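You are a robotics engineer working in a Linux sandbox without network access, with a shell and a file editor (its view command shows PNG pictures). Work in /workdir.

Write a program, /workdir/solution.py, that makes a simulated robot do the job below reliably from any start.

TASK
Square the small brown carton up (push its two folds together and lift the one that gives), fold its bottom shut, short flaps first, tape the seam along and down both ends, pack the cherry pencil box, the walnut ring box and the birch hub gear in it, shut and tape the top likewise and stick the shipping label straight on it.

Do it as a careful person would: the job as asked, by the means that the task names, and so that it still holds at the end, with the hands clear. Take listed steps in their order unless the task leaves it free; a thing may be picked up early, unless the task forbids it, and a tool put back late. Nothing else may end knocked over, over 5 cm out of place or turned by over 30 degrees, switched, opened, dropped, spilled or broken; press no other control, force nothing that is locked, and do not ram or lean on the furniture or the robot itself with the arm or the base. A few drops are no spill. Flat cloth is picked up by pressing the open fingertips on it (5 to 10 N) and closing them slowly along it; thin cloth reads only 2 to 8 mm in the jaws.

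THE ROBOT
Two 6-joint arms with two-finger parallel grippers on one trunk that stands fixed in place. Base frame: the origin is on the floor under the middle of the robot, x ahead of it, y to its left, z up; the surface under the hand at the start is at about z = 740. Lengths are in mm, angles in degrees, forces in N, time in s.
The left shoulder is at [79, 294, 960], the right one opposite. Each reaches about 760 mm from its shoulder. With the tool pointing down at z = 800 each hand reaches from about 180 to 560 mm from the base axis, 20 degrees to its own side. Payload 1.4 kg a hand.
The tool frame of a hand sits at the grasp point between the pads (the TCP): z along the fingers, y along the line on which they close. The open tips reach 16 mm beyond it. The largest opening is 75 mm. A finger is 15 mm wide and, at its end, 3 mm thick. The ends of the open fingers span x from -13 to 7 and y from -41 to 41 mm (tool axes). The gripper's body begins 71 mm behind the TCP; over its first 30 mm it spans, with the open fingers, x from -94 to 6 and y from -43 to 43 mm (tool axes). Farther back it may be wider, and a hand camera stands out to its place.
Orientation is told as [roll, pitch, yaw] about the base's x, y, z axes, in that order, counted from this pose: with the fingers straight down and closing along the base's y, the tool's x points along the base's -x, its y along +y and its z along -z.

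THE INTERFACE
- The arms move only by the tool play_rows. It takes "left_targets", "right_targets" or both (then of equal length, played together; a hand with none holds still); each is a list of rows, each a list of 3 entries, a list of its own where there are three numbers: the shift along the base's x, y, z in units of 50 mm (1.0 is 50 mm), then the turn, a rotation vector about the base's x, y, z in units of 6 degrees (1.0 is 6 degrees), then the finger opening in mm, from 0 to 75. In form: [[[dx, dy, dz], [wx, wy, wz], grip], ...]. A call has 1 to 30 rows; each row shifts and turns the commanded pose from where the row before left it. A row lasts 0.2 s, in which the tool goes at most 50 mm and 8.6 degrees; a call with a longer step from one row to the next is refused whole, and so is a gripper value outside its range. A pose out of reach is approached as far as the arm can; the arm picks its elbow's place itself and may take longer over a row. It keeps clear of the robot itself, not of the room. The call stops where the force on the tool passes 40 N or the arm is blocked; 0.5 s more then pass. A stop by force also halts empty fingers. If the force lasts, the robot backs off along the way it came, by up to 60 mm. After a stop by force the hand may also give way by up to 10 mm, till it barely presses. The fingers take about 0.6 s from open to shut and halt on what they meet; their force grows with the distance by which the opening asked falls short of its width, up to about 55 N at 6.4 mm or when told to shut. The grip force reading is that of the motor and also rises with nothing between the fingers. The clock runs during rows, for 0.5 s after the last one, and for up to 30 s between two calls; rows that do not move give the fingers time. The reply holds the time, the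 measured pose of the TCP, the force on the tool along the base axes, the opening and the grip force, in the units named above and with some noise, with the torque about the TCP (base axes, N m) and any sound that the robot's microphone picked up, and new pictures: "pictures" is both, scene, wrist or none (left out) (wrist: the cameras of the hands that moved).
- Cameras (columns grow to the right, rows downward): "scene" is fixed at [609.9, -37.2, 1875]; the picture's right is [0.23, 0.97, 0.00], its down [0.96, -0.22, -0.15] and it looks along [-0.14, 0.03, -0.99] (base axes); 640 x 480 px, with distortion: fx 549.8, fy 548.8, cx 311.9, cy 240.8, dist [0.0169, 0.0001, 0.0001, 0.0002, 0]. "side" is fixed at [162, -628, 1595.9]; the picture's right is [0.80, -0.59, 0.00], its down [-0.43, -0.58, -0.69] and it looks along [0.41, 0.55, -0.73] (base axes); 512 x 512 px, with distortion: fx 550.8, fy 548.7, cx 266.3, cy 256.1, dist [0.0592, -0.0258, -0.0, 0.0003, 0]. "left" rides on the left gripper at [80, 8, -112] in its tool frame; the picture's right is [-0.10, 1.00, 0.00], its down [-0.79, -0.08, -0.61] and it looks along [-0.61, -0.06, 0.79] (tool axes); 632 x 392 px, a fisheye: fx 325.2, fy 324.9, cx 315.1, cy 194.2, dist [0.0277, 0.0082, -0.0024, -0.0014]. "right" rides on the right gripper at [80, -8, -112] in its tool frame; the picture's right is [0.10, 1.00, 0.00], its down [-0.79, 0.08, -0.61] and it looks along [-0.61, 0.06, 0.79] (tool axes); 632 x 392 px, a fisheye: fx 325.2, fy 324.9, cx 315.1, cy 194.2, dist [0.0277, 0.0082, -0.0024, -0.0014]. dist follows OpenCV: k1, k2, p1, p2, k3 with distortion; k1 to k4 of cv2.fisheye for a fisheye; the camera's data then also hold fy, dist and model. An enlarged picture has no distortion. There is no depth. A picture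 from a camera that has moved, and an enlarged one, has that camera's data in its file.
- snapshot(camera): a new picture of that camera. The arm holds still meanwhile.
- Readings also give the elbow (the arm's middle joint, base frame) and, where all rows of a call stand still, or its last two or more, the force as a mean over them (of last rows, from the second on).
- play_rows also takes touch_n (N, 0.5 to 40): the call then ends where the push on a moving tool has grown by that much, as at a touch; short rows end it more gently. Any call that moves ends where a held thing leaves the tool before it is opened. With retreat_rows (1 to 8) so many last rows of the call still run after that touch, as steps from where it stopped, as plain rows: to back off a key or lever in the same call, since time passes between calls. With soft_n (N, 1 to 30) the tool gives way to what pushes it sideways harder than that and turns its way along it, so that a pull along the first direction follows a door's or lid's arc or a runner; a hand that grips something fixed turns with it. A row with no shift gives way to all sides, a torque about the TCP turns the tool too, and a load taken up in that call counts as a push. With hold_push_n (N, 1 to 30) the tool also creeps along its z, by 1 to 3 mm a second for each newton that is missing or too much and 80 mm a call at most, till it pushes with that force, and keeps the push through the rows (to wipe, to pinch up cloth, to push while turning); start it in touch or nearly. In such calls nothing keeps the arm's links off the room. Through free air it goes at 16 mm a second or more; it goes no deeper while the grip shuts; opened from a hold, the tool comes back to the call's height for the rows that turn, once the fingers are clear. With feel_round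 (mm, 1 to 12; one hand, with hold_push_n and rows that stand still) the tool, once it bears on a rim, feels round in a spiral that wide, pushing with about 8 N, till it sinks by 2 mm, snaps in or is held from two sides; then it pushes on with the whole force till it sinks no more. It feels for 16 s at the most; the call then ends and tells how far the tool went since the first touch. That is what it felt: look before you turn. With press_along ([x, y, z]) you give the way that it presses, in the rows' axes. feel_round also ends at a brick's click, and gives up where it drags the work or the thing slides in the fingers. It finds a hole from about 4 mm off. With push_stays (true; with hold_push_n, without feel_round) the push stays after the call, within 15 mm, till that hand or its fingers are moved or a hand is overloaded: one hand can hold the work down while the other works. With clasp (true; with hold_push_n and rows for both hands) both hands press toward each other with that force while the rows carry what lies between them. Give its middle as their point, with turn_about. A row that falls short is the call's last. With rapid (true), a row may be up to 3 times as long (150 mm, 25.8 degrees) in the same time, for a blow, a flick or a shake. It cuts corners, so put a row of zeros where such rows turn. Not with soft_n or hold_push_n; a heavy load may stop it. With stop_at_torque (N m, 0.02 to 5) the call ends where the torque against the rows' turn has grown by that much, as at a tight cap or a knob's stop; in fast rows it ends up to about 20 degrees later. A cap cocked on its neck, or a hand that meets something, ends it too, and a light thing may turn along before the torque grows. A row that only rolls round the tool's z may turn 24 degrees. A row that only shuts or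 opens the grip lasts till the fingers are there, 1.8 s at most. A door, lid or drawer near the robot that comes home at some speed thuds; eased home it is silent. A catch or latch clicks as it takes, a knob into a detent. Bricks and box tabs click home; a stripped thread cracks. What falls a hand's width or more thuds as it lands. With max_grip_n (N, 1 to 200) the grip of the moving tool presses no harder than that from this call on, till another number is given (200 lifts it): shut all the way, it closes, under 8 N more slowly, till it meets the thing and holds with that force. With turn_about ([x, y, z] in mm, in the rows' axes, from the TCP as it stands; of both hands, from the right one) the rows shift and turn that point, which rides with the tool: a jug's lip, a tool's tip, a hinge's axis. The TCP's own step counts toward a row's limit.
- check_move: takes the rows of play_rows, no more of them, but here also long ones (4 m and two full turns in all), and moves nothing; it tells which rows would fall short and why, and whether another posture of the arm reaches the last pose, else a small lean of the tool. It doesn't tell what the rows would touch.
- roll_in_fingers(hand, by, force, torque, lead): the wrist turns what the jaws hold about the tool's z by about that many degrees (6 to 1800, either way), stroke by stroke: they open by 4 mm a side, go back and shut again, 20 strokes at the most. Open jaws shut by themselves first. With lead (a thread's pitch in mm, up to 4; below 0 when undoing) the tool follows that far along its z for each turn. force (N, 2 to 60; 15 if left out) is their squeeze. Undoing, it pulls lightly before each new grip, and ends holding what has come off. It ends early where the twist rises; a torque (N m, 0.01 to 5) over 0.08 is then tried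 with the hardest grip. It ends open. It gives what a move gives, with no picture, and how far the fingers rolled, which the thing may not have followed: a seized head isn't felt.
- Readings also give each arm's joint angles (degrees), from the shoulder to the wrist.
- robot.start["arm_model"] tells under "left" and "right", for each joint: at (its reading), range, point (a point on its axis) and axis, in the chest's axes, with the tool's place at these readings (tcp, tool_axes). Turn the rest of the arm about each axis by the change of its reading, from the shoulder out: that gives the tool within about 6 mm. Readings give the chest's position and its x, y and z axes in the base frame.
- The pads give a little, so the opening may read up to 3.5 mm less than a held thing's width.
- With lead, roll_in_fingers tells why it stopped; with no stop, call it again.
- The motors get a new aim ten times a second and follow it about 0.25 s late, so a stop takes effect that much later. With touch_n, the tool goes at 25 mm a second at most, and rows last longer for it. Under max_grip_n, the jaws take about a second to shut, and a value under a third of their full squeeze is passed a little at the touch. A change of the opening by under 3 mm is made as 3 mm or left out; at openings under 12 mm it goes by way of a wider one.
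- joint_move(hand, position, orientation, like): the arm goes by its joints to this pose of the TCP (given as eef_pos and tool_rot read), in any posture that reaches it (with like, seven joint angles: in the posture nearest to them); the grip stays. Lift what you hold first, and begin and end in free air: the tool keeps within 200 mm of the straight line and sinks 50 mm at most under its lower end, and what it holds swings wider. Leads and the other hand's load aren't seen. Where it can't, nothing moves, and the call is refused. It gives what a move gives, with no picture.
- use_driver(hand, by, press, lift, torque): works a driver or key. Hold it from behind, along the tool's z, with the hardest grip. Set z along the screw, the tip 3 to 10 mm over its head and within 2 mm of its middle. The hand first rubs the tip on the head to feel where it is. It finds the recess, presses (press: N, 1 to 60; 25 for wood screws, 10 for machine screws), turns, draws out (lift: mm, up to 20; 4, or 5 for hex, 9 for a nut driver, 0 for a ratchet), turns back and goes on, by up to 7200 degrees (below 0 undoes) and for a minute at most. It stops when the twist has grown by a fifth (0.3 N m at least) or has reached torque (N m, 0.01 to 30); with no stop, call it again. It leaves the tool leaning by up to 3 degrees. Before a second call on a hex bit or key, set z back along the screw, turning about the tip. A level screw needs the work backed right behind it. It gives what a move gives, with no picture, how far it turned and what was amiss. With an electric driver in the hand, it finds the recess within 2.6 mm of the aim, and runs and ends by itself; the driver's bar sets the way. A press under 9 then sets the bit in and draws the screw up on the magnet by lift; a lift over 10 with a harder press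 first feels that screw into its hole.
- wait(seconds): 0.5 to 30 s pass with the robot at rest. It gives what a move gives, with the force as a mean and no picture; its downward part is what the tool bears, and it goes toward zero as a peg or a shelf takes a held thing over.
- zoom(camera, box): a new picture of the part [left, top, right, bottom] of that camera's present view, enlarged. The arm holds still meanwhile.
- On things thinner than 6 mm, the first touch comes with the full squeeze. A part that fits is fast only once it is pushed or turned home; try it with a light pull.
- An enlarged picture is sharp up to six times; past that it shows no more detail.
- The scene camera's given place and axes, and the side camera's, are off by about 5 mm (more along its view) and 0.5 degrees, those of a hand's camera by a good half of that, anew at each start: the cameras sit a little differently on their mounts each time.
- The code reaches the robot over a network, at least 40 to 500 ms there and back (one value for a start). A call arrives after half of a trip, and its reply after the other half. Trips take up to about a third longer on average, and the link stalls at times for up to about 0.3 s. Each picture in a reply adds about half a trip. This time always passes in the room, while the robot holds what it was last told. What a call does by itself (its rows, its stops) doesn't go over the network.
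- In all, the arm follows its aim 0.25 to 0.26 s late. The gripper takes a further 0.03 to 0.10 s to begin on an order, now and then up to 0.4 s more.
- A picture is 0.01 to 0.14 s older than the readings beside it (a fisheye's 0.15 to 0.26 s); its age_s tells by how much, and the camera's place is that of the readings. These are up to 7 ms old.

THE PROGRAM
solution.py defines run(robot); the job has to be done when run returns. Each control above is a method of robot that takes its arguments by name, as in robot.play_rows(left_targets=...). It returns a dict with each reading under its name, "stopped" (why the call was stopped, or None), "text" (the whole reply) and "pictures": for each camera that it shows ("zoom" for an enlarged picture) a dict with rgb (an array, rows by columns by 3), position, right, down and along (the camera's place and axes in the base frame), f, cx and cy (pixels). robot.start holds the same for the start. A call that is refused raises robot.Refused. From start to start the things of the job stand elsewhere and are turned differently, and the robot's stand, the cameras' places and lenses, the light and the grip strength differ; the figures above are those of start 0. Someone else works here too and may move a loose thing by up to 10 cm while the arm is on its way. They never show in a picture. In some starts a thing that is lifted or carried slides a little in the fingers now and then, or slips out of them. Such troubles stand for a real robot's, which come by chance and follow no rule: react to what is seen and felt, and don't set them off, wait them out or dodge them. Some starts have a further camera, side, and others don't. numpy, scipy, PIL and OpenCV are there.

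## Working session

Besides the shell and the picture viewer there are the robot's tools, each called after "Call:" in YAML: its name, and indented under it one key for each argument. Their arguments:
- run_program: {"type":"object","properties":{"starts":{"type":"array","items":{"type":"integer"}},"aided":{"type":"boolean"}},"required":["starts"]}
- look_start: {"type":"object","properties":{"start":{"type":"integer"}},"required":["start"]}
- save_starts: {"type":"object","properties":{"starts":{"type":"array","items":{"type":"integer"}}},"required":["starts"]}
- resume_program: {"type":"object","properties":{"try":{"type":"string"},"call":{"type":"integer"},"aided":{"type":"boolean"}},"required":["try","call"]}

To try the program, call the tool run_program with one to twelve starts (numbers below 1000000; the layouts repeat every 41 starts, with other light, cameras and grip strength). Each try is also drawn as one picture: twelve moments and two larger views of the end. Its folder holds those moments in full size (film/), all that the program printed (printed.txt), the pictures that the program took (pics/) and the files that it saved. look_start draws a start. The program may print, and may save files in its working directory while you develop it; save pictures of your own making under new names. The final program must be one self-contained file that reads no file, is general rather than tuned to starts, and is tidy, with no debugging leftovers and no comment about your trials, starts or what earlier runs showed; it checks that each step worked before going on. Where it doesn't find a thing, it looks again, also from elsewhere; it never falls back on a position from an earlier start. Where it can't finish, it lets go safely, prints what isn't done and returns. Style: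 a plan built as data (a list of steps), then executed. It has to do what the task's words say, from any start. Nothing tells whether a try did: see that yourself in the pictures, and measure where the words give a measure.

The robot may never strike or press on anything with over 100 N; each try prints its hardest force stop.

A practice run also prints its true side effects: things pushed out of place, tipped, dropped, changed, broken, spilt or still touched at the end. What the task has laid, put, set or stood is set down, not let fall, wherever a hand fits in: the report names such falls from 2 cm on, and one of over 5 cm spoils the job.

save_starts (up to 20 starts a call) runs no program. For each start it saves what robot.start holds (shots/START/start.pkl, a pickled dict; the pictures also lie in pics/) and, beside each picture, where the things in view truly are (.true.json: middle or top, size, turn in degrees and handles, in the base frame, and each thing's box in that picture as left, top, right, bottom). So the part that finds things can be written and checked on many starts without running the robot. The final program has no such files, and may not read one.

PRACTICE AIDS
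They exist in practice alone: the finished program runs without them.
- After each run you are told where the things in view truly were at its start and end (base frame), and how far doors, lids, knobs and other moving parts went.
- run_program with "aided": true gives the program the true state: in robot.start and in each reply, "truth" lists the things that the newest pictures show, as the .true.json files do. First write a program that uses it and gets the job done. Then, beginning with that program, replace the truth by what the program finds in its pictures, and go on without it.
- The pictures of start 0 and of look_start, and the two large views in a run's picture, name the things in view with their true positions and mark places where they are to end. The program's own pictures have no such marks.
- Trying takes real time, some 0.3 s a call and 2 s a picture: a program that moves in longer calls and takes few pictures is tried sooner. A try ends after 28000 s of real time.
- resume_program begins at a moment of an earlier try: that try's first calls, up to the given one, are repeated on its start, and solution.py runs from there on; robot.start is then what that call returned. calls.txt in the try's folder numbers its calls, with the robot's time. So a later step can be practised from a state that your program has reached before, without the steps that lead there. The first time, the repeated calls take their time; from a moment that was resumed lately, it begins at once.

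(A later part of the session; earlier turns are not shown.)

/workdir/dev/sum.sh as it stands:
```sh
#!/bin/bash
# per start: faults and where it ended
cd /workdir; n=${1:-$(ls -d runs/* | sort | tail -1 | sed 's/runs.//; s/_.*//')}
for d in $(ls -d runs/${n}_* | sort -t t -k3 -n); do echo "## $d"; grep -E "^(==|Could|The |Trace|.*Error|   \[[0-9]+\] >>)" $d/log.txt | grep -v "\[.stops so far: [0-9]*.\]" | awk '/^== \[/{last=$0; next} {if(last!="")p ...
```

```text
truly, parts that move: small brown carton back bottom flap turns from 90 (shut) to 0 (open) degrees: 0 at the start, -24.6 to 90.3 on the way, 90.1 at the end; small brown carton right bottom flap turns from 90 (shut) to 0 (open) degrees: -0 at the start, -5.5 to 103.7 on the way, 89.8 at the end; small brown carton back wall turns from 90 (shut) to 0 (open) degrees: 178 at the start, 45 to 178 on the way, 90 at the end; small brown carton right wall turns from 90 (shut) to 0 (open) degrees: 2 at the start, 2 to 135 on the way, 90 at the end; small brown carton front bottom flap turns from 90 (shut) to 0 (open) degrees: 0 at the start, -3.2 to 90.4 on the way, 90.1 at the end; small brown carton left bottom flap turns from 90 (shut) to 0 (open) degrees: 0 at the start, -5.7 to 166.9 on the way, 89.8 at the end; small brown carton back top flap turns from 90 (shut) to 0 (open) degrees: 0 at the start, -3.1 to 7.7 on the way, -0.2 at the end; small brown carton right top flap turns from 90 (shut) to 0 (open) degrees: -0 at the start, -0 to 1.4 on the way, 0.9 at the end

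start 43: the program ran to its end; ended at 634 s after 372 calls; force stops 0; side effects: none; picture: runs/092_start43/film.png
truly, at the start (base frame, mm): cherry pencil box middle [321.0, 398.0, 757.0], turned 171.0 degrees; small brown carton inside top [319.0, 160.0, 818.0], turned -110.0 degrees; walnut ring box middle [491.0, 391.0, 760.0], turned -44.0 degrees; birch hub gear middle [561.0, 238.0, 754.0], turned 69.0 degrees; shipping label middle [506.0, -244.0, 815.0], turned -110.0 degrees; small brown carton back bottom flap middle [227.0, 33.0, 751.0], turned to 0.0 degrees (shut 90.0, open 0.0); small brown carton back wall middle [311.0, 4.0, 751.0], turned to 178.0 degrees (shut 90.0, open 0.0); small brown carton right bottom flap middle [219.0, -1.0, 744.0], turned to -0.0 degrees (shut 90.0, open 0.0); small brown carton right wall middle [299.0, -30.0, 744.0], turned to 2.0 degrees (shut 90.0, open 0.0); small brown carton back top flap middle [394.0, -26.0, 751.0], turned to 0.0 degrees (shut 90.0, open 0.0); small brown carton right top flap middle [379.0, -58.0, 744.0], turned to -0.0 degrees (shut 90.0, open 0.0); small brown carton front bottom flap middle [277.0, 175.0, 742.0], turned to 0.0 degrees (shut 90.0, open 0.0); small brown carton left bottom flap middle [293.0, 207.0, 748.0], turned to 0.0 degrees (shut 90.0, open 0.0); small brown carton left wall middle [373.0, 178.0, 748.0], turned to 2.0 degrees (shut 90.0, open 0.0); small brown carton front top flap middle [445.0, 115.0, 742.0], turned to 0.0 degrees (shut 90.0, open 0.0); small brown carton left top flap middle [453.0, 150.0, 748.0], turned to 0.0 degrees (shut 90.0, open 0.0)
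truly, at the end (base frame, mm): small brown carton middle [395.0, -83.0, 866.0], turned -35.0 degrees; cherry pencil box middle [321.0, 398.0, 757.0], turned 171.0 degrees; small brown carton inside top [440.0, -20.0, 911.0], turned -35.0 degrees; walnut ring box middle [491.0, 391.0, 760.0], turned -44.0 degrees; birch hub gear middle [560.0, 324.0, 754.0], turned 60.0 degrees; shipping label middle [506.0, -244.0, 815.0], turned -110.0 degrees; small brown carton front bottom flap middle [413.0, -58.0, 941.0], turned to 52.2 degrees (shut 90.0, open 0.0); red tape gun middle [488.0, -446.0, 769.0], turned 42.0 degrees; small brown carton left bottom flap middle [379.0, 23.0, 915.0], turned to 87.9 degrees (shut 90.0, open 0.0); small brown carton left wall middle [348.0, 45.0, 866.0], turned to 90.0 degrees (shut 90.0, open 0.0); small brown carton right bottom flap middle [500.0, -62.0, 915.0], turned to 87.2 degrees (shut 90.0, open 0.0); label feeder middle [530.0, -253.0, 777.0], turned -110.0 degrees; small brown carton back bottom flap middle [466.0, 18.0, 940.0], turned to 53.3 degrees (shut 90.0, open 0.0); small brown carton right wall middle [531.0, -84.0, 866.0], turned to 90.0 degrees (shut 90.0, open 0.0); small brown carton front top flap middle [396.0, -82.0, 778.0], turned to 1.1 degrees (shut 90.0, open 0.0); small brown carton back wall middle [484.0, 43.0, 866.0], turned to 90.0 degrees (shut 90.0, open 0.0)
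truly, parts that move: small brown carton back bottom flap turns from 90 (shut) to 0 (open) degrees: 0 at the start, -24 to 90.3 on the way, 53.3 at the end; small brown carton back wall turns from 90 (shut) to 0 (open) degrees: 178 at the start, 45 to 178 on the way, 90 at the end; small brown carton right bottom flap turns from 90 (shut) to 0 (open) degrees: -0 at the start, -5.4 to 103.3 on the way, 87.2 at the end; small brown carton right wall turns from 90 (shut) to 0 (open) degrees: 2 at the start, 2 to 135 on the way, 90 at the end; small brown carton back top flap turns from 90 (shut) to 0 (open) degrees: 0 at the start, -1.2 to 10.5 on the way, 1.1 at the end; small brown carton right top flap turns from 90 (shut) to 0 (open) degrees: -0 at the start, -0 to 1.4 on the way, 1 at the end; small brown carton front bottom flap turns from 90 (shut) to 0 (open) degrees: 0 at the start, -6.2 to 90.3 on the way, 52.2 at the end; small brown carton left bottom flap turns from 90 (shut) to 0 (open) degrees: 0 at the start, -5.9 to 165.3 on the way, 87.9 at the end

start 53: the program ran to its end; ended at 1000 s after 600 calls; force stops 0; side effects: none; picture: runs/092_start53/film.png
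truly, at the start (base frame, mm): small brown carton middle [301.0, -55.0, 742.0], turned -78.0 degrees; cherry pencil box middle [311.0, 286.0, 757.0], turned -125.0 degrees; small brown carton inside top [258.0, -64.0, 818.0], turned -78.0 degrees; walnut ring box middle [242.0, 129.0, 760.0], turned 155.0 degrees; birch hub gear middle [437.0, 222.0, 754.0], turned 91.0 degrees; shipping label middle [537.0, -467.0, 815.0], turned -94.0 degrees; small brown carton back wall middle [332.0, -201.0, 751.0], turned to 178.0 degrees (shut 90.0, open 0.0); small brown carton back bottom flap middle [245.0, -220.0, 751.0], turned to 0.0 degrees (shut 90.0, open 0.0); small brown carton right wall middle [339.0, -236.0, 744.0], turned to 2.0 degrees (shut 90.0, open 0.0); small brown carton left top flap middle [377.0, -3.0, 748.0], turned to 0.0 degrees (shut 90.0, open 0.0); small brown carton left wall middle [294.0, -20.0, 748.0], turned to 2.0 degrees (shut 90.0, open 0.0); small brown carton right bottom flap middle [256.0, -253.0, 744.0], turned to -0.0 degrees (shut 90.0, open 0.0); small brown carton back top flap middle [419.0, -183.0, 751.0], turned to 0.0 degrees (shut 90.0, open 0.0); small brown carton front bottom flap middle [215.0, -73.0, 742.0], turned to 0.0 degrees (shut 90.0, open 0.0); small brown carton right top flap middle [423.0, -218.0, 744.0], turned to -0.0 degrees (shut 90.0, open 0.0); small brown carton left bottom flap middle [211.0, -38.0, 748.0], turned to 0.0 degrees (shut 90.0, open 0.0)
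truly, at the end (base frame, mm): small brown carton middle [502.0, 161.0, 792.0], turned -60.0 degrees; cherry pencil box middle [311.0, 286.0, 757.0], turned -125.0 degrees; small brown carton inside top [436.0, 122.0, 748.0], turned -60.0 degrees; walnut ring box middle [538.0, 321.0, 760.0], turned 120.0 degrees; birch hub gear middle [498.0, 65.0, 761.0], turned 52.0 degrees; shipping label middle [537.0, -467.0, 815.0], turned -94.0 degrees; small brown carton left top flap middle [396.0, 189.0, 854.0], turned to 66.9 degrees (shut 90.0, open 0.0); small brown carton left wall middle [379.0, 220.0, 792.0], turned to 90.7 degrees (shut 90.0, open 0.0); small brown carton front top flap middle [501.0, 161.0, 881.0], turned to 0.9 degrees (shut 90.0, open 0.0); small brown carton back top flap middle [367.0, 85.0, 881.0], turned to -1.5 degrees (shut 90.0, open 0.0); red tape gun middle [373.0, -457.0, 769.0], turned 55.0 degrees; small brown carton left bottom flap middle [397.0, 187.0, 745.0], turned to 89.8 degrees (shut 90.0, open 0.0); small brown carton back wall middle [368.0, 85.0, 792.0], turned to 89.3 degrees (shut 90.0, open 0.0); label feeder middle [563.0, -469.0, 777.0], turned -94.0 degrees; small brown carton front bottom flap middle [469.0, 142.0, 742.0], turned to 90.1 degrees (shut 90.0, open 0.0); small brown carton back bottom flap middle [401.0, 105.0, 742.0], turned to 90.0 degrees (shut 90.0, open 0.0)
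truly, parts that move: small brown carton back wall turns from 90 (shut) to 0 (open) degrees: 178 at the start, 45 to 178 on the way, 89.3 at the end; small brown carton back bottom flap turns from 90 (shut) to 0 (open) degrees: 0 at the start, -24.8 to 90.3 on the way, 90 at the end; small brown carton right wall turns from 90 (shut) to 0 (open) degrees: 2 at the start, 2 to 135 on the way, 90.7 at the end; small brown carton left top flap turns from 90 (shut) to 0 (open) degrees: 0 at the start, -1.4 to 116.1 on the way, 66.9 at the end; small brown carton left wall turns from 90 (shut) to 0 (open) degrees: 2 at the start, 2 to 135 on the way, 90.7 at the end; small brown carton right bottom flap turns from 90 (shut) to 0 (open) degrees: -0 at the start, -5.4 to 100.7 on the way, 89.7 at the end; small brown carton back top flap turns from 90 (shut) to 0 (open) degrees: 0 at the start, -1.5 to 9.1 on the way, -1.5 at the end; small brown carton front bottom flap turns from 90 (shut) to 0 (open) degrees: 0 at the start, -5.3 to 90.4 on the way, 90.1 at the end

start 56: the program ran to its end; ended at 1301 s after 755 calls; force stops 0; side effects: none; picture: runs/092_start56/film.png
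truly, at the start (base frame, mm): cherry pencil box middle [427.0, 469.0, 757.0], turned 21.0 degrees; small brown carton inside top [360.0, 30.0, 818.0], turned -79.0 degrees; walnut ring box middle [486.0, 224.0, 760.0], turned -32.0 degrees; birch hub gear middle [407.0, 320.0, 754.0], turned -99.0 degrees; shipping label middle [485.0, -312.0, 815.0], turned -106.0 degrees; small brown carton back bottom flap middle [345.0, -125.0, 751.0], turned to 0.0 degrees (shut 90.0, open 0.0); small brown carton back wall middle [433.0, -108.0, 751.0], turned to 178.0 degrees (shut 90.0, open 0.0); small brown carton front bottom flap middle [317.0, 22.0, 742.0], turned to 0.0 degrees (shut 90.0, open 0.0); small brown carton left bottom flap middle [314.0, 57.0, 748.0], turned to 0.0 degrees (shut 90.0, open 0.0); small brown carton left wall middle [397.0, 74.0, 748.0], turned to 2.0 degrees (shut 90.0, open 0.0); small brown carton back top flap middle [520.0, -91.0, 751.0], turned to 0.0 degrees (shut 90.0, open 0.0); small brown carton front top flap middle [491.0, 56.0, 742.0], turned to 0.0 degrees (shut 90.0, open 0.0); small brown carton left top flap middle [480.0, 90.0, 748.0], turned to 0.0 degrees (shut 90.0, open 0.0); label feeder middle [510.0, -319.0, 777.0], turned -106.0 degrees
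truly, at the end (base frame, mm): small brown carton middle [459.0, 28.0, 792.0], turned -51.0 degrees; cherry pencil box middle [391.0, -62.0, 764.0], turned -49.0 degrees; walnut ring box middle [432.0, -8.0, 765.0], turned -56.0 degrees; birch hub gear middle [470.0, -62.0, 761.0], turned 158.0 degrees; shipping label middle [376.0, -52.0, 845.0], turned -142.0 degrees; label feeder middle [510.0, -319.0, 777.0], turned -106.0 degrees; small brown carton right top flap middle [447.0, -79.0, 839.0], turned to 89.9 degrees (shut 90.0, open 0.0); small brown carton back top flap middle [371.0, -47.0, 843.0], turned to 90.1 degrees (shut 90.0, open 0.0); red tape gun middle [490.0, -480.0, 769.0], turned 14.0 degrees; small brown carton left top flap middle [354.0, 35.0, 839.0], turned to 90.1 degrees (shut 90.0, open 0.0); small brown carton back wall middle [341.0, -71.0, 792.0], turned to 90.7 degrees (shut 90.0, open 0.0); small brown carton right wall middle [471.0, -108.0, 792.0], turned to 89.3 degrees (shut 90.0, open 0.0); small brown carton left wall middle [329.0, 64.0, 792.0], turned to 89.3 degrees (shut 90.0, open 0.0); small brown carton front top flap middle [429.0, 3.0, 843.0], turned to 90.2 degrees (shut 90.0, open 0.0)
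truly, parts that move: small brown carton back bottom flap turns from 90 (shut) to 0 (open) degrees: 0 at the start, -22.1 to 90.3 on the way, 90 at the end; small brown carton back wall turns from 90 (shut) to 0 (open) degrees: 178 at the start, 45 to 178 on the way, 90.7 at the end; small brown carton front bottom flap turns from 90 (shut) to 0 (open) degrees: 0 at the start, -5.1 to 90.3 on the way, 90 at the end; small brown carton left bottom flap turns from 90 (shut) to 0 (open) degrees: 0 at the start, -5.9 to 163.8 on the way, 89.7 at the end; small brown carton left wall turns from 90 (shut) to 0 (open) degrees: 2 at the start, 2 to 135 on the way, 89.3 at the end; small brown carton back top flap turns from 90 (shut) to 0 (open) degrees: 0 at the start, -1.1 to 90.4 on the way, 90.1 at the end; small brown carton front top flap turns from 90 (shut) to 0 (open) degrees: 0 at the start, -0.7 to 90.3 on the way, 90.2 at the end; small brown carton left top flap turns from 90 (shut) to 0 (open) degrees: 0 at the start, -1.4 to 167.1 on the way, 90.1 at the end

start 74: the program ran to its end; ended at 95 s after 53 calls; force stops 0; side effects: none; picture: runs/092_start74/film.png
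truly, at the start (base frame, mm): small brown carton middle [303.0, 29.0, 742.0], turned -60.0 degrees; cherry pencil box middle [496.0, 134.0, 757.0], turned -92.0 degrees; small brown carton inside top [265.0, 6.0, 818.0], turned -60.0 degrees; walnut ring box middle [211.0, 257.0, 760.0], turned 174.0 degrees; birch hub gear middle [304.0, 310.0, 754.0], turned 28.0 degrees; shipping label middle [516.0, -470.0, 815.0], turned -87.0 degrees; small brown carton left top flap middle [359.0, 102.0, 748.0], turned to 0.0 degrees (shut 90.0, open 0.0); small brown carton left wall middle [286.0, 59.0, 748.0], turned to 2.0 degrees (shut 90.0, open 0.0); small brown carton front top flap middle [380.0, 74.0, 742.0], turned to 0.0 degrees (shut 90.0, open 0.0); small brown carton back bottom flap middle [302.0, -145.0, 751.0], turned to 0.0 degrees (shut 90.0, open 0.0); small brown carton front bottom flap middle [227.0, -16.0, 742.0], turned to 0.0 degrees (shut 90.0, open 0.0); small brown carton left bottom flap middle [212.0, 16.0, 748.0], turned to 0.0 degrees (shut 90.0, open 0.0); small brown carton back wall middle [379.0, -101.0, 751.0], turned to 178.0 degrees (shut 90.0, open 0.0); small brown carton right bottom flap middle [323.0, -174.0, 744.0], turned to -0.0 degrees (shut 90.0, open 0.0); small brown carton right wall middle [397.0, -131.0, 744.0], turned to 2.0 degrees (shut 90.0, open 0.0); small brown carton back top flap middle [456.0, -56.0, 751.0], turned to 0.0 degrees (shut 90.0, open 0.0)
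truly, at the end (base frame, mm): small brown carton middle [303.0, 29.0, 742.0], turned -60.0 degrees; cherry pencil box middle [496.0, 134.0, 757.0], turned -92.0 degrees; small brown carton inside top [265.0, 6.0, 818.0], turned -60.0 degrees; walnut ring box middle [211.0, 257.0, 760.0], turned 174.0 degrees; birch hub gear middle [304.0, 310.0, 754.0], turned 28.0 degrees; shipping label middle [516.0, -470.0, 815.0], turned -87.0 degrees; red tape gun middle [331.0, -515.0, 769.0], turned 7.0 degrees; small brown carton right bottom flap middle [323.0, -174.0, 744.0], turned to -0.0 degrees (shut 90.0, open 0.0); small brown carton back bottom flap middle [302.0, -145.0, 751.0], turned to 0.0 degrees (shut 90.0, open 0.0); label feeder middle [542.0, -468.0, 777.0], turned -87.0 degrees; small brown carton right wall middle [397.0, -131.0, 744.0], turned to 2.0 degrees (shut 90.0, open 0.0); small brown carton back wall middle [379.0, -101.0, 751.0], turned to 178.0 degrees (shut 90.0, open 0.0); small brown carton left top flap middle [359.0, 102.0, 748.0], turned to 0.0 degrees (shut 90.0, open 0.0); small brown carton front top flap middle [380.0, 74.0, 742.0], turned to 0.0 degrees (shut 90.0, open 0.0); small brown carton left wall middle [286.0, 59.0, 748.0], turned to 2.0 degrees (shut 90.0, open 0.0); small brown carton back top flap middle [456.0, -56.0, 751.0], turned to 0.0 degrees (shut 90.0, open 0.0)
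truly, parts that move: small brown carton left top flap turns from 90 (shut) to 0 (open) degrees: 0 at the start, 0 to 0 on the way, 0 at the end; small brown carton left wall turns from 90 (shut) to 0 (open) degrees: 2 at the start, 2 to 2 on the way, 2 at the end; small brown carton front top flap turns from 90 (shut) to 0 (open) degrees: 0 at the start, 0 to 0 on the way, 0 at the end; small brown carton back bottom flap turns from 90 (shut) to 0 (open) degrees: 0 at the start, 0 to 0 on the way, 0 at the end; small brown carton front bottom flap turns from 90 (shut) to 0 (open) degrees: 0 at the start, 0 to 0 on the way, 0 at the end; small brown carton left bottom flap turns from 90 (shut) to 0 (open) degrees: 0 at the start, 0 to 0 on the way, 0 at the end; small brown carton back wall turns from 90 (shut) to 0 (open) degrees: 178 at the start, 178 to 178 on the way, 178 at the end; small brown carton right bottom flap turns from 90 (shut) to 0 (open) degrees: -0 at the start, -0 to -0 on the way, -0 at the end

start 41: the program ran to its end; ended at 661 s after 394 calls; force stops 0; side effects: none; picture: runs/092_start41/film.png
truly, at the start (base frame, mm): cherry pencil box middle [389.0, 367.0, 757.0], turned -107.0 degrees; small brown carton inside top [436.0, 47.0, 818.0], turned -83.0 degrees; walnut ring box middle [274.0, 105.0, 760.0], turned -179.0 degrees; birch hub gear middle [512.0, 337.0, 754.0], turned 19.0 degrees; shipping label middle [649.0, -378.0, 815.0], turned -116.0 degrees; small brown carton back bottom flap middle [411.0, -107.0, 751.0], turned to 0.0 degrees (shut 90.0, open 0.0); small brown carton front bottom flap middle [392.0, 41.0, 742.0], turned to 0.0 degrees (shut 90.0, open 0.0); small brown carton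 right bottom flap middle [419.0, -142.0, 744.0], turned to -0.0 degrees (shut 90.0, open 0.0); small brown carton left bottom flap middle [391.0, 77.0, 748.0], turned to 0.0 degrees (shut 90.0, open 0.0); small brown carton back wall middle [499.0, -96.0, 751.0], turned to 178.0 degrees (shut 90.0, open 0.0); small brown carton left wall middle [476.0, 87.0, 748.0], turned to 2.0 degrees (shut 90.0, open 0.0); small brown carton right wall middle [503.0, -131.0, 744.0], turned to 2.0 degrees (shut 90.0, open 0.0); small brown carton back top flap middle [587.0, -85.0, 751.0], turned to 0.0 degrees (shut 90.0, open 0.0); small brown carton front top flap middle [568.0, 64.0, 742.0], turned to 0.0 degrees (shut 90.0, open 0.0); small brown carton right top flap middle [588.0, -120.0, 744.0], turned to -0.0 degrees (shut 90.0, open 0.0); small brown carton left top flap middle [560.0, 98.0, 748.0], turned to 0.0 degrees (shut 90.0, open 0.0)
truly, at the end (base frame, mm): small brown carton middle [405.0, -141.0, 866.0], turned -38.0 degrees; cherry pencil box middle [389.0, 367.0, 757.0], turned -107.0 degrees; small brown carton inside top [452.0, -81.0, 911.0], turned -38.0 degrees; walnut ring box middle [285.0, 360.0, 760.0], turned -179.0 degrees; birch hub gear middle [512.0, 337.0, 754.0], turned 19.0 degrees; shipping label middle [649.0, -378.0, 815.0], turned -116.0 degrees; small brown carton front bottom flap middle [428.0, -111.0, 917.0], turned to 90.3 degrees (shut 90.0, open 0.0); small brown carton right bottom flap middle [513.0, -127.0, 913.0], turned to 90.0 degrees (shut 90.0, open 0.0); red tape gun middle [403.0, -487.0, 769.0], turned 33.0 degrees; small brown carton left bottom flap middle [395.0, -38.0, 913.0], turned to 90.0 degrees (shut 90.0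, open 0.0); small brown carton right wall middle [542.0, -151.0, 866.0], turned to 88.0 degrees (shut 90.0, open 0.0); small brown carton front top flap middle [404.0, -141.0, 778.0], turned to -0.5 degrees (shut 90.0, open 0.0); small brown carton back bottom flap middle [480.0, -53.0, 917.0], turned to 90.3 degrees (shut 90.0, open 0.0); small brown carton left wall middle [366.0, -13.0, 866.0], turned to 88.0 degrees (shut 90.0, open 0.0); small brown carton right top flap middle [542.0, -152.0, 782.0], turned to -0.2 degrees (shut 90.0, open 0.0); small brown carton back wall middle [504.0, -23.0, 866.0], turned to 92.0 degrees (shut 90.0, open 0.0)
truly, parts that move: small brown carton back bottom flap turns from 90 (shut) to 0 (open) degrees: 0 at the start, -23 to 90.3 on the way, 90.3 at the end; small brown carton front bottom flap turns from 90 (shut) to 0 (open) degrees: 0 at the start, -9.1 to 90.3 on the way, 90.3 at the end; small brown carton right bottom flap turns from 90 (shut) to 0 (open) degrees: -0 at the start, -5.4 to 101.5 on the way, 90 at the end; small brown carton left bottom flap turns from 90 (shut) to 0 (open) degrees: 0 at the start, -5.9 to 165.7 on the way, 90 at the end; small brown carton back wall turns from 90 (shut) to 0 (open) degrees: 178 at the start, 45 to 178 on the way, 92 at the end; small brown carton left wall turns from 90 (shut) to 0 (open) degrees: 2 at the start, 2 to 135 on the way, 88 at the end; small brown carton right wall turns from 90 (shut) to 0 (open) degrees: 2 at the start, 2 to 135 on the way, 88 at the end; small brown carton back top flap turns from 90 (shut) to 0 (open) degrees: 0 at the start, -1.2 to 7.8 on the way, 1.2 at the end

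start 48: the program ran to its end; ended at 593 s after 375 calls; force stops 0; side effects: none; picture: runs/092_start48/film.png
truly, at the start (base frame, mm): small brown carton middle [365.0, 12.0, 742.0], turned 25.0 degrees; cherry pencil box middle [290.0, 245.0, 757.0], turned -68.0 degrees; small brown carton inside top [384.0, -28.0, 818.0], turned 25.0 degrees; walnut ring box middle [412.0, 417.0, 760.0], turned 66.0 degrees; birch hub gear middle [614.0, 163.0, 754.0], turned -164.0 degrees; shipping label middle [525.0, -304.0, 815.0], turned -100.0 degrees; red tape gun middle [395.0, -476.0, 769.0], turned 2.0 degrees; small brown carton left top flap middle [297.0, 75.0, 748.0], turned to 0.0 degrees (shut 90.0, open 0.0); small brown carton front top flap middle [328.0, 93.0, 742.0], turned to 0.0 degrees (shut 90.0, open 0.0); small brown carton back top flap middle [464.0, 156.0, 751.0], turned to 0.0 degrees (shut 90.0, open 0.0); small brown carton left wall middle [333.0, -3.0, 748.0], turned to 2.0 degrees (shut 90.0, open 0.0); label feeder middle [551.0, -308.0, 777.0], turned -100.0 degrees; small brown carton back wall middle [501.0, 75.0, 751.0], turned to 178.0 degrees (shut 90.0, open 0.0); small brown carton left bottom flap middle [369.0, -80.0, 748.0], turned to 0.0 degrees (shut 90.0, open 0.0); small brown carton front bottom flap middle [402.0, -68.0, 742.0], turned to 0.0 degrees (shut 90.0, open 0.0); walnut divider middle [395.0, -845.0, 786.0], turned 0.0 degrees
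truly, at the end (base frame, mm): small brown carton middle [385.0, -104.0, 866.0], turned -39.0 degrees; cherry pencil box middle [521.0, 357.0, 757.0], turned -89.0 degrees; small brown carton inside top [434.0, -45.0, 911.0], turned -39.0 degrees; walnut ring box middle [412.0, 417.0, 760.0], turned 66.0 degrees; birch hub gear middle [370.0, 337.0, 754.0], turned 179.0 degrees; shipping label middle [525.0, -304.0, 815.0], turned -100.0 degrees; small brown carton front bottom flap middle [409.0, -75.0, 917.0], turned to 90.1 degrees (shut 90.0, open 0.0); red tape gun middle [405.0, -490.0, 769.0], turned 28.0 degrees; small brown carton right bottom flap middle [493.0, -92.0, 913.0], turned to 89.8 degrees (shut 90.0, open 0.0); small brown carton right wall middle [522.0, -117.0, 866.0], turned to 88.1 degrees (shut 90.0, open 0.0); small brown carton left wall middle [349.0, 24.0, 866.0], turned to 88.1 degrees (shut 90.0, open 0.0); small brown carton left bottom flap middle [378.0, -1.0, 913.0], turned to 89.8 degrees (shut 90.0, open 0.0); label feeder middle [551.0, -308.0, 777.0], turned -100.0 degrees; small brown carton front top flap middle [385.0, -104.0, 778.0], turned to 0.0 degrees (shut 90.0, open 0.0); small brown carton back bottom flap middle [462.0, -18.0, 917.0], turned to 90.1 degrees (shut 90.0, open 0.0); small brown carton back wall middle [486.0, 12.0, 866.0], turned to 91.9 degrees (shut 90.0, open 0.0)
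truly, parts that move: small brown carton left top flap turns from 90 (shut) to 0 (open) degrees: 0 at the start, -1.4 to 0.5 on the way, -1 at the end; small brown carton front top flap turns from 90 (shut) to 0 (open) degrees: 0 at the start, -0.9 to 2.5 on the way, 0 at the end; small brown carton back top flap turns from 90 (shut) to 0 (open) degrees: 0 at the start, -1.2 to 9 on the way, 1.3 at the end; small brown carton left wall turns from 90 (shut) to 0 (open) degrees: 2 at the start, 2 to 135 on the way, 88.1 at the end; small brown carton back wall turns from 90 (shut) to 0 (open) degrees: 178 at the start, 45 to 178 on the way, 91.9 at the end; small brown carton left bottom flap turns from 90 (shut) to 0 (open) degrees: 0 at the start, -6.1 to 167.3 on the way, 89.8 at the end; small brown carton front bottom flap turns from 90 (shut) to 0 (open) degrees: 0 at the start, -4.9 to 90.3 on the way, 90.1 at the end; small brown carton right top flap turns from 90 (shut) to 0 (open) degrees: -0 at the start, -0 to 1.4 on the way, 1 at the end

start 67: the program ran to its end; ended at 826 s after 472 calls; force stops 0; side effects: none; picture: runs/092_start67/film.png
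truly, at the start (base frame, mm): small brown carton middle [395.0, -80.0, 742.0], turned -6.0 degrees; cherry pencil box middle [448.0, 329.0, 757.0], turned -32.0 degrees; small brown carton inside top [390.0, -124.0, 818.0], turned -6.0 degrees; walnut ring box middle [300.0, 139.0, 760.0], turned -155.0 degrees; birch hub gear middle [468.0, 211.0, 754.0], turned 135.0 degrees; shipping label middle [471.0, -317.0, 815.0], turned -99.0 degrees; small brown carton left bottom flap middle [351.0, -161.0, 748.0], turned to 0.0 degrees (shut 90.0, open 0.0); small brown carton front bottom flap middle [386.0, -168.0, 742.0], turned to 0.0 degrees (shut 90.0, open 0.0); small brown carton left wall middle [360.0, -77.0, 748.0], turned to 2.0 degrees (shut 90.0, open 0.0); label feeder middle [497.0, -321.0, 777.0], turned -99.0 degrees; small brown carton left top flap middle [369.0, 8.0, 748.0], turned to 0.0 degrees (shut 90.0, open 0.0); small brown carton back bottom flap middle [535.0, -184.0, 751.0], turned to 0.0 degrees (shut 90.0, open 0.0); small brown carton front top flap middle [404.0, 8.0, 742.0], turned to 0.0 degrees (shut 90.0, open 0.0); small brown carton back wall middle [544.0, -96.0, 751.0], turned to 178.0 degrees (shut 90.0, open 0.0); small brown carton back top flap middle [553.0, -7.0, 751.0], turned to 0.0 degrees (shut 90.0, open 0.0); red tape gun middle [500.0, -520.0, 769.0], turned 16.0 degrees
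truly, at the end (base frame, mm): small brown carton middle [419.0, -102.0, 866.0], turned -35.0 degrees; cherry pencil box middle [425.0, 341.0, 757.0], turned 0.0 degrees; small brown carton inside top [463.0, -39.0, 911.0], turned -35.0 degrees; walnut ring box middle [320.0, 441.0, 760.0], turned -180.0 degrees; birch hub gear middle [423.0, 441.0, 754.0], turned 121.0 degrees; shipping label middle [471.0, -317.0, 815.0], turned -99.0 degrees; small brown carton front bottom flap middle [441.0, -71.0, 917.0], turned to 90.1 degrees (shut 90.0, open 0.0); label feeder middle [497.0, -321.0, 777.0], turned -99.0 degrees; small brown carton right bottom flap middle [526.0, -81.0, 913.0], turned to 89.8 degrees (shut 90.0, open 0.0); small brown carton left wall middle [373.0, 24.0, 866.0], turned to 87.9 degrees (shut 90.0, open 0.0); small brown carton left bottom flap middle [404.0, 1.0, 913.0], turned to 90.0 degrees (shut 90.0, open 0.0); red tape gun middle [500.0, -522.0, 769.0], turned 35.0 degrees; small brown carton front top flap middle [419.0, -102.0, 778.0], turned to -0.8 degrees (shut 90.0, open 0.0); small brown carton right wall middle [557.0, -104.0, 866.0], turned to 87.9 degrees (shut 90.0, open 0.0); small brown carton back bottom flap middle [489.0, -10.0, 917.0], turned to 90.1 degrees (shut 90.0, open 0.0); small brown carton back wall middle [511.0, 21.0, 866.0], turned to 92.1 degrees (shut 90.0, open 0.0)
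truly, parts that move: small brown carton left bottom flap turns from 90 (shut) to 0 (open) degrees: 0 at the start, -5.9 to 166.4 on the way, 90 at the end; small brown carton front bottom flap turns from 90 (shut) to 0 (open) degrees: 0 at the start, -4.9 to 90.3 on the way, 90.1 at the end; small brown carton left wall turns from 90 (shut) to 0 (open) degrees: 2 at the start, 2 to 135 on the way, 87.9 at the end; small brown carton left top flap turns from 90 (shut) to 0 (open) degrees: 0 at the start, -1.4 to 0.4 on the way, -0.9 at the end; small brown carton back bottom flap turns from 90 (shut) to 0 (open) degrees: 0 at the start, -23.6 to 90.3 on the way, 90.1 at the end; small brown carton front top flap turns from 90 (shut) to 0 (open) degrees: 0 at the start, -4.8 to 2.5 on the way, -0.8 at the end; small brown carton back wall turns from 90 (shut) to 0 (open) degrees: 178 at the start, 45 to 178 on the way, 92.1 at the end; small brown carton back top flap turns from 90 (shut) to 0 (open) degrees: 0 at the start, -1.2 to 9.8 on the way, 1.5 at the end

start 50: the program ran to its end; ended at 636 s after 389 calls; force stops 0; side effects: none; picture: runs/092_start50/film.png
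truly, at the start (base frame, mm): cherry pencil box middle [346.0, 322.0, 757.0], turned -127.0 degrees; small brown carton inside top [323.0, -139.0, 818.0], turned -107.0 degrees; walnut ring box middle [285.0, 51.0, 760.0], turned 59.0 degrees; birch hub gear middle [540.0, -79.0, 754.0], turned 153.0 degrees; shipping label middle [538.0, -456.0, 815.0], turned -122.0 degrees; small brown carton back wall middle [323.0, -295.0, 751.0], turned to 178.0 degrees (shut 90.0, open 0.0); small brown carton back bottom flap middle [238.0, -270.0, 751.0], turned to 0.0 degrees (shut 90.0, open 0.0); small brown carton right wall middle [313.0, -329.0, 744.0], turned to 2.0 degrees (shut 90.0, open 0.0); small brown carton back top flap middle [408.0, -320.0, 751.0], turned to 0.0 degrees (shut 90.0, open 0.0); small brown carton front bottom flap middle [281.0, -126.0, 742.0], turned to 0.0 degrees (shut 90.0, open 0.0); small brown carton left wall middle [376.0, -118.0, 748.0], turned to 2.0 degrees (shut 90.0, open 0.0); small brown carton right top flap middle [395.0, -353.0, 744.0], turned to -0.0 degrees (shut 90.0, open 0.0); small brown carton left bottom flap middle [295.0, -93.0, 748.0], turned to 0.0 degrees (shut 90.0, open 0.0); small brown carton front top flap middle [451.0, -177.0, 742.0], turned to 0.0 degrees (shut 90.0, open 0.0); small brown carton left top flap middle [457.0, -142.0, 748.0], turned to 0.0 degrees (shut 90.0, open 0.0); red tape gun middle [342.0, -525.0, 769.0], turned -4.0 degrees
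truly, at the end (base frame, mm): small brown carton middle [376.0, -123.0, 866.0], turned -37.0 degrees; cherry pencil box middle [346.0, 322.0, 757.0], turned -127.0 degrees; small brown carton inside top [422.0, -62.0, 911.0], turned -37.0 degrees; walnut ring box middle [461.0, 302.0, 760.0], turned -178.0 degrees; birch hub gear middle [466.0, 403.0, 754.0], turned 180.0 degrees; shipping label middle [538.0, -456.0, 815.0], turned -122.0 degrees; small brown carton front bottom flap middle [394.0, -98.0, 940.0], turned to 53.3 degrees (shut 90.0, open 0.0); small brown carton right bottom flap middle [481.0, -106.0, 915.0], turned to 87.4 degrees (shut 90.0, open 0.0); small brown carton right wall middle [512.0, -129.0, 866.0], turned to 89.5 degrees (shut 90.0, open 0.0); red tape gun middle [351.0, -543.0, 769.0], turned 22.0 degrees; small brown carton left bottom flap middle [363.0, -18.0, 914.0], turned to 88.3 degrees (shut 90.0, open 0.0); small brown carton back bottom flap middle [451.0, -25.0, 941.0], turned to 52.0 degrees (shut 90.0, open 0.0); small brown carton front top flap middle [376.0, -123.0, 778.0], turned to 0.7 degrees (shut 90.0, open 0.0); small brown carton left wall middle [333.0, 6.0, 866.0], turned to 89.5 degrees (shut 90.0, open 0.0); label feeder middle [560.0, -469.0, 777.0], turned -122.0 degrees; small brown carton right top flap middle [511.0, -129.0, 782.0], turned to 0.8 degrees (shut 90.0, open 0.0)
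truly, parts that move: small brown carton back wall turns from 90 (shut) to 0 (open) degrees: 178 at the start, 45 to 178 on the way, 90.5 at the end; small brown carton back bottom flap turns from 90 (shut) to 0 (open) degrees: 0 at the start, -22.8 to 90.3 on the way, 52 at the end; small brown carton right wall turns from 90 (shut) to 0 (open) degrees: 2 at the start, 2 to 135 on the way, 89.5 at the end; small brown carton back top flap turns from 90 (shut) to 0 (open) degrees: 0 at the start, -1.2 to 8.8 on the way, 0.9 at the end; small brown carton front bottom flap turns from 90 (shut) to 0 (open) degrees: 0 at the start, -5.5 to 90.4 on the way, 53.3 at the end; small brown carton left wall turns from 90 (shut) to 0 (open) degrees: 2 at the start, 2 to 135 on the way, 89.5 at the end; small brown carton right top flap turns from 90 (shut) to 0 (open) degrees: -0 at the start, -0 to 1.4 on the way, 0.8 at the end; small brown carton left bottom flap turns from 90 (shut) to 0 (open) degrees: 0 at the start, -5.9 to 165.8 on the way, 88.3 at the end

start 59: the program ran to its end; ended at 584 s after 313 calls; force stops 0; side effects: none; picture: runs/092_start59/film.png
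truly, at the start (base frame, mm): small brown carton middle [461.0, 125.0, 742.0], turned -55.0 degrees; cherry pencil box middle [523.0, 449.0, 757.0], turned -53.0 degrees; small brown carton inside top [424.0, 99.0, 818.0], turned -55.0 degrees; walnut ring box middle [588.0, 313.0, 760.0], turned 156.0 degrees; birch hub gear middle [643.0, 196.0, 754.0], turned 112.0 degrees; shipping label middle [596.0, -261.0, 815.0], turned -78.0 degrees; small brown carton front bottom flap middle [388.0, 73.0, 742.0], turned to 0.0 degrees (shut 90.0, open 0.0); small brown carton left bottom flap middle [371.0, 104.0, 748.0], turned to 0.0 degrees (shut 90.0, open 0.0); small brown carton back bottom flap middle [475.0, -49.0, 751.0], turned to 0.0 degrees (shut 90.0, open 0.0); small brown carton left wall middle [441.0, 153.0, 748.0], turned to 2.0 degrees (shut 90.0, open 0.0); small brown carton right bottom flap middle [498.0, -76.0, 744.0], turned to -0.0 degrees (shut 90.0, open 0.0); small brown carton left top flap middle [510.0, 202.0, 748.0], turned to 0.0 degrees (shut 90.0, open 0.0); small brown carton back wall middle [547.0, 2.0, 751.0], turned to 178.0 degrees (shut 90.0, open 0.0); small brown carton front top flap middle [533.0, 176.0, 742.0], turned to 0.0 degrees (shut 90.0, open 0.0); small brown carton right wall middle [568.0, -27.0, 744.0], turned to 2.0 degrees (shut 90.0, open 0.0); small brown carton back top flap middle [620.0, 53.0, 751.0], turned to 0.0 degrees (shut 90.0, open 0.0)
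truly, at the end (base frame, mm): small brown carton middle [390.0, -114.0, 866.0], turned -37.0 degrees; cherry pencil box middle [523.0, 449.0, 757.0], turned -53.0 degrees; small brown carton inside top [436.0, -52.0, 911.0], turned -37.0 degrees; walnut ring box middle [425.0, 360.0, 760.0], turned -180.0 degrees; birch hub gear middle [643.0, 196.0, 754.0], turned 112.0 degrees; shipping label middle [596.0, -261.0, 815.0], turned -78.0 degrees; small brown carton front bottom flap middle [413.0, -83.0, 917.0], turned to 90.1 degrees (shut 90.0, open 0.0); small brown carton right bottom flap middle [496.0, -97.0, 913.0], turned to 89.8 degrees (shut 90.0, open 0.0); red tape gun middle [487.0, -436.0, 769.0], turned 42.0 degrees; small brown carton right wall middle [527.0, -120.0, 866.0], turned to 89.2 degrees (shut 90.0, open 0.0); small brown carton left bottom flap middle [378.0, -9.0, 913.0], turned to 90.4 degrees (shut 90.0, open 0.0); small brown carton front top flap middle [391.0, -113.0, 778.0], turned to 0.6 degrees (shut 90.0, open 0.0); small brown carton back bottom flap middle [461.0, -22.0, 917.0], turned to 90.1 degrees (shut 90.0, open 0.0); small brown carton left wall middle [348.0, 15.0, 866.0], turned to 89.2 degrees (shut 90.0, open 0.0); small brown carton right top flap middle [526.0, -120.0, 782.0], turned to 0.9 degrees (shut 90.0, open 0.0); label feeder middle [621.0, -255.0, 777.0], turned -78.0 degrees
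truly, parts that move: small brown carton front bottom flap turns from 90 (shut) to 0 (open) degrees: 0 at the start, -4.3 to 90.4 on the way, 90.1 at the end; small brown carton left bottom flap turns from 90 (shut) to 0 (open) degrees: 0 at the start, -5.9 to 166 on the way, 90.4 at the end; small brown carton back bottom flap turns from 90 (shut) to 0 (open) degrees: 0 at the start, -22.5 to 90.3 on the way, 90.1 at the end; small brown carton left wall turns from 90 (shut) to 0 (open) degrees: 2 at the start, 2 to 135 on the way, 89.2 at the end; small brown carton right bottom flap turns from 90 (shut) to 0 (open) degrees: -0 at the start, -5.4 to 101 on the way, 89.8 at the end; small brown carton left top flap turns from 90 (shut) to 0 (open) degrees: 0 at the start, -1.4 to 0.2 on the way, -1 at the end; small brown carton back wall turns from 90 (shut) to 0 (open) degrees: 178 at the start, 45 to 178 on the way, 90.8 at the end; small brown carton front top flap turns from 90 (shut) to 0 (open) degrees: 0 at the start, -0.4 to 2.7 on the way, 0.6 at the end
```

```bash
cd /workdir; dev/sum.sh 092 170 | grep -v heard
```

```text
## runs/092_start41
== [190] 10 fold the bottom shut, short flaps first, and take the tape gun t=341.9
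Could not fold the bottom shut, short flaps first, and take the tape gun: the near flap does not give.
== [332] 11 tape the bottom's seam along and down both ends t=551.5
== [390] 14 turn the carton over t=None
Could not turn the carton over: the right arm cannot reach there.
== GAVE UP
## runs/092_start42
== [195] 10 fold the bottom shut, short flaps first, and take the tape gun t=378.1
Could not fold the bottom shut, short flaps first, and take the tape gun: the near flap is not shut.
== [327] 11 tape the bottom's seam along and down both ends t=600.0
   [352] >> ['stopped in row 4 (left hand): the arm was blocked; the commanded pose is now the measured one']
   [353] >> ['stopped in row 5 (left hand): the arm was blocked; the commanded pose is now the measured one']
Could not tape the bottom's seam along and down both ends: the move was cut short: stopped in row 5 (left hand): the arm was blocked; the commanded pose is now the measur
== GAVE UP
## runs/092_start43
== [221] 10 fold the bottom shut, short flaps first, and take the tape gun t=394.1
Could not fold the bottom shut, short flaps first, and take the tape gun: the near flap does not give.
== [347] 11 tape the bottom's seam along and down both ends t=583.8
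Could not tape the bottom's seam along and down both ends: the tape does not take.
== GAVE UP
## runs/092_start48
== [334] 11 tape the bottom's seam along and down both ends t=521.0
   [361] >> ['stopped in row 6 (left hand): the arm was blocked (hand on something outside); the commanded pose is now the measured one']
   [362] >> ['stopped in row 5 (left hand): the arm was blocked; the commanded pose is now the measured one']
Could not tape the bottom's seam along and down both ends: the move was cut short: stopped in row 5 (left hand): the arm was blocked; the commanded pose is now the measur
== GAVE UP
## runs/092_start50
== [241] 10 fold the bottom shut, short flaps first, and take the tape gun t=405.1
Could not fold the bottom shut, short flaps first, and take the tape gun: the near flap does not give.
== [361] 11 tape the bottom's seam along and down both ends t=582.3
Could not tape the bottom's seam along and down both ends: the tape does not take.
== GAVE UP
## runs/092_start53
== [283] 11 tape the bottom's seam along and down both ends t=502.2
   [291] >> ['stopped in row 1 (right hand): the arm was blocked; the commanded pose is now the measured one']
== [395] 15 pack the hub gear t=None
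Could not pack the hub gear: the hub gear does not reach the bottom of the carton.
Could not pack the hub gear: the hub gear is not to be seen.
Could not pack the hub gear: the hub gear is not to be seen.
== GAVE UP
## runs/092_start56
== [263] 11 tape the bottom's seam along and down both ends t=482.9
== [564] 19 tape the top's seam along and down both ends t=977.3
== [621] 22 put the tape gun back t=None
   [642] >> ['stopped in row 7 (right hand): the held thing left the tool; the commanded pose is now the measured one']
Could not put the tape gun back: the move was cut short: stopped in row 7 (right hand): the held thing left the tool; the commanded pose is now the measured one.
== [732] 25 press the label down t=1270.9
The label is 1.4 degrees off straight.
== [755] END t=None
## runs/092_start59
== [273] 11 tape the bottom's seam along and down both ends t=504.0
   [299] >> ['stopped in row 4 (left hand): the arm was blocked (hand on something outside); the commanded pose is now the measured one']
   [300] >> ['stopped in row 5 (left hand): the arm was blocked; the commanded pose is now the measured one']
Could not tape the bottom's seam along and down both ends: the move was cut short: stopped in row 5 (left hand): the arm was blocked; the commanded pose is now the measur
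== GAVE UP
## runs/092_start66
== [188] 9 turn the tape gun for the taping t=304.1
   [203] >> ['stopped in row 1 (right hand): the force on the tool passed its limit at 40 N (the readings are from after the stop); the commanded pose is now the measured
Could not turn the tape gun for the taping: the move was cut short: stopped in row 1 (right hand): the force on the tool passed its limit at 40 N (the readings are from a
== [318] 11 tape the bottom's seam along and down both ends t=507.8
== [626] 19 tape the top's seam along and down both ends t=957.4
== [684] 22 put the tape gun back t=None
   [705] >> ['stopped in row 1 (right hand): the force on the tool passed its limit at 40 N (the readings are from after the stop); the commanded pose is now the measured
Could not put the tape gun back: the move was cut short: stopped in row 1 (right hand): the force on the tool passed its limit at 40 N (the readings are from after the st
   [737] >> ['stopped in row 1 (right hand): the force on the tool passed its limit at 40 N (the readings are from after the stop); the commanded pose is now the measured
Could not put the tape gun back: the move was cut short: stopped in row 1 (right hand): the force on the tool passed its limit at 40 N (the readings are from after the st
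   [770] >> ['stopped in row 2 (right hand): the force on the tool passed its limit at 40 N (the readings are from after the stop); the commanded pose is now the measured
Could not put the tape gun back: the move was cut short: stopped in row 2 (right hand): the force on the tool passed its limit at 40 N (the readings are from after the st
== GAVE UP
## runs/092_start67
== [253] 10 fold the bottom shut, short flaps first, and take the tape gun t=461.7
Could not fold the bottom shut, short flaps first, and take the tape gun: the near flap does not give.
Could not fold the bottom shut, short flaps first, and take the tape gun: the near flap does not give.
== [432] 11 tape the bottom's seam along and down both ends t=747.2
   [459] >> ['stopped in row 5 (left hand): the arm was blocked; the commanded pose is now the measured one']
Could not tape the bottom's seam along and down both ends: the move was cut short: stopped in row 5 (left hand): the arm was blocked; the commanded pose is now the measur
== GAVE UP
## runs/092_start74
== [43] 3 move the goods out of the way t=82.7
Could not move the goods out of the way: the ring box is out of reach.
Could not move the goods out of the way: the ring box is out of reach.
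Could not move the goods out of the way: the ring box is out of reach.
== GAVE UP
## runs/092_start76
== [329] 11 tape the bottom's seam along and down both ends t=555.4
   [355] >> ['stopped in row 6 (left hand): the arm was blocked (hand on something outside); the commanded pose is now the measured one']
   [356] >> ['stopped in row 5 (left hand): the arm was blocked (hand on something outside); the commanded pose is now the measured one']
Could not tape the bottom's seam along and down both ends: the move was cut short: stopped in row 5 (left hand): the arm was blocked (hand on something outside); the comm
== GAVE UP
```

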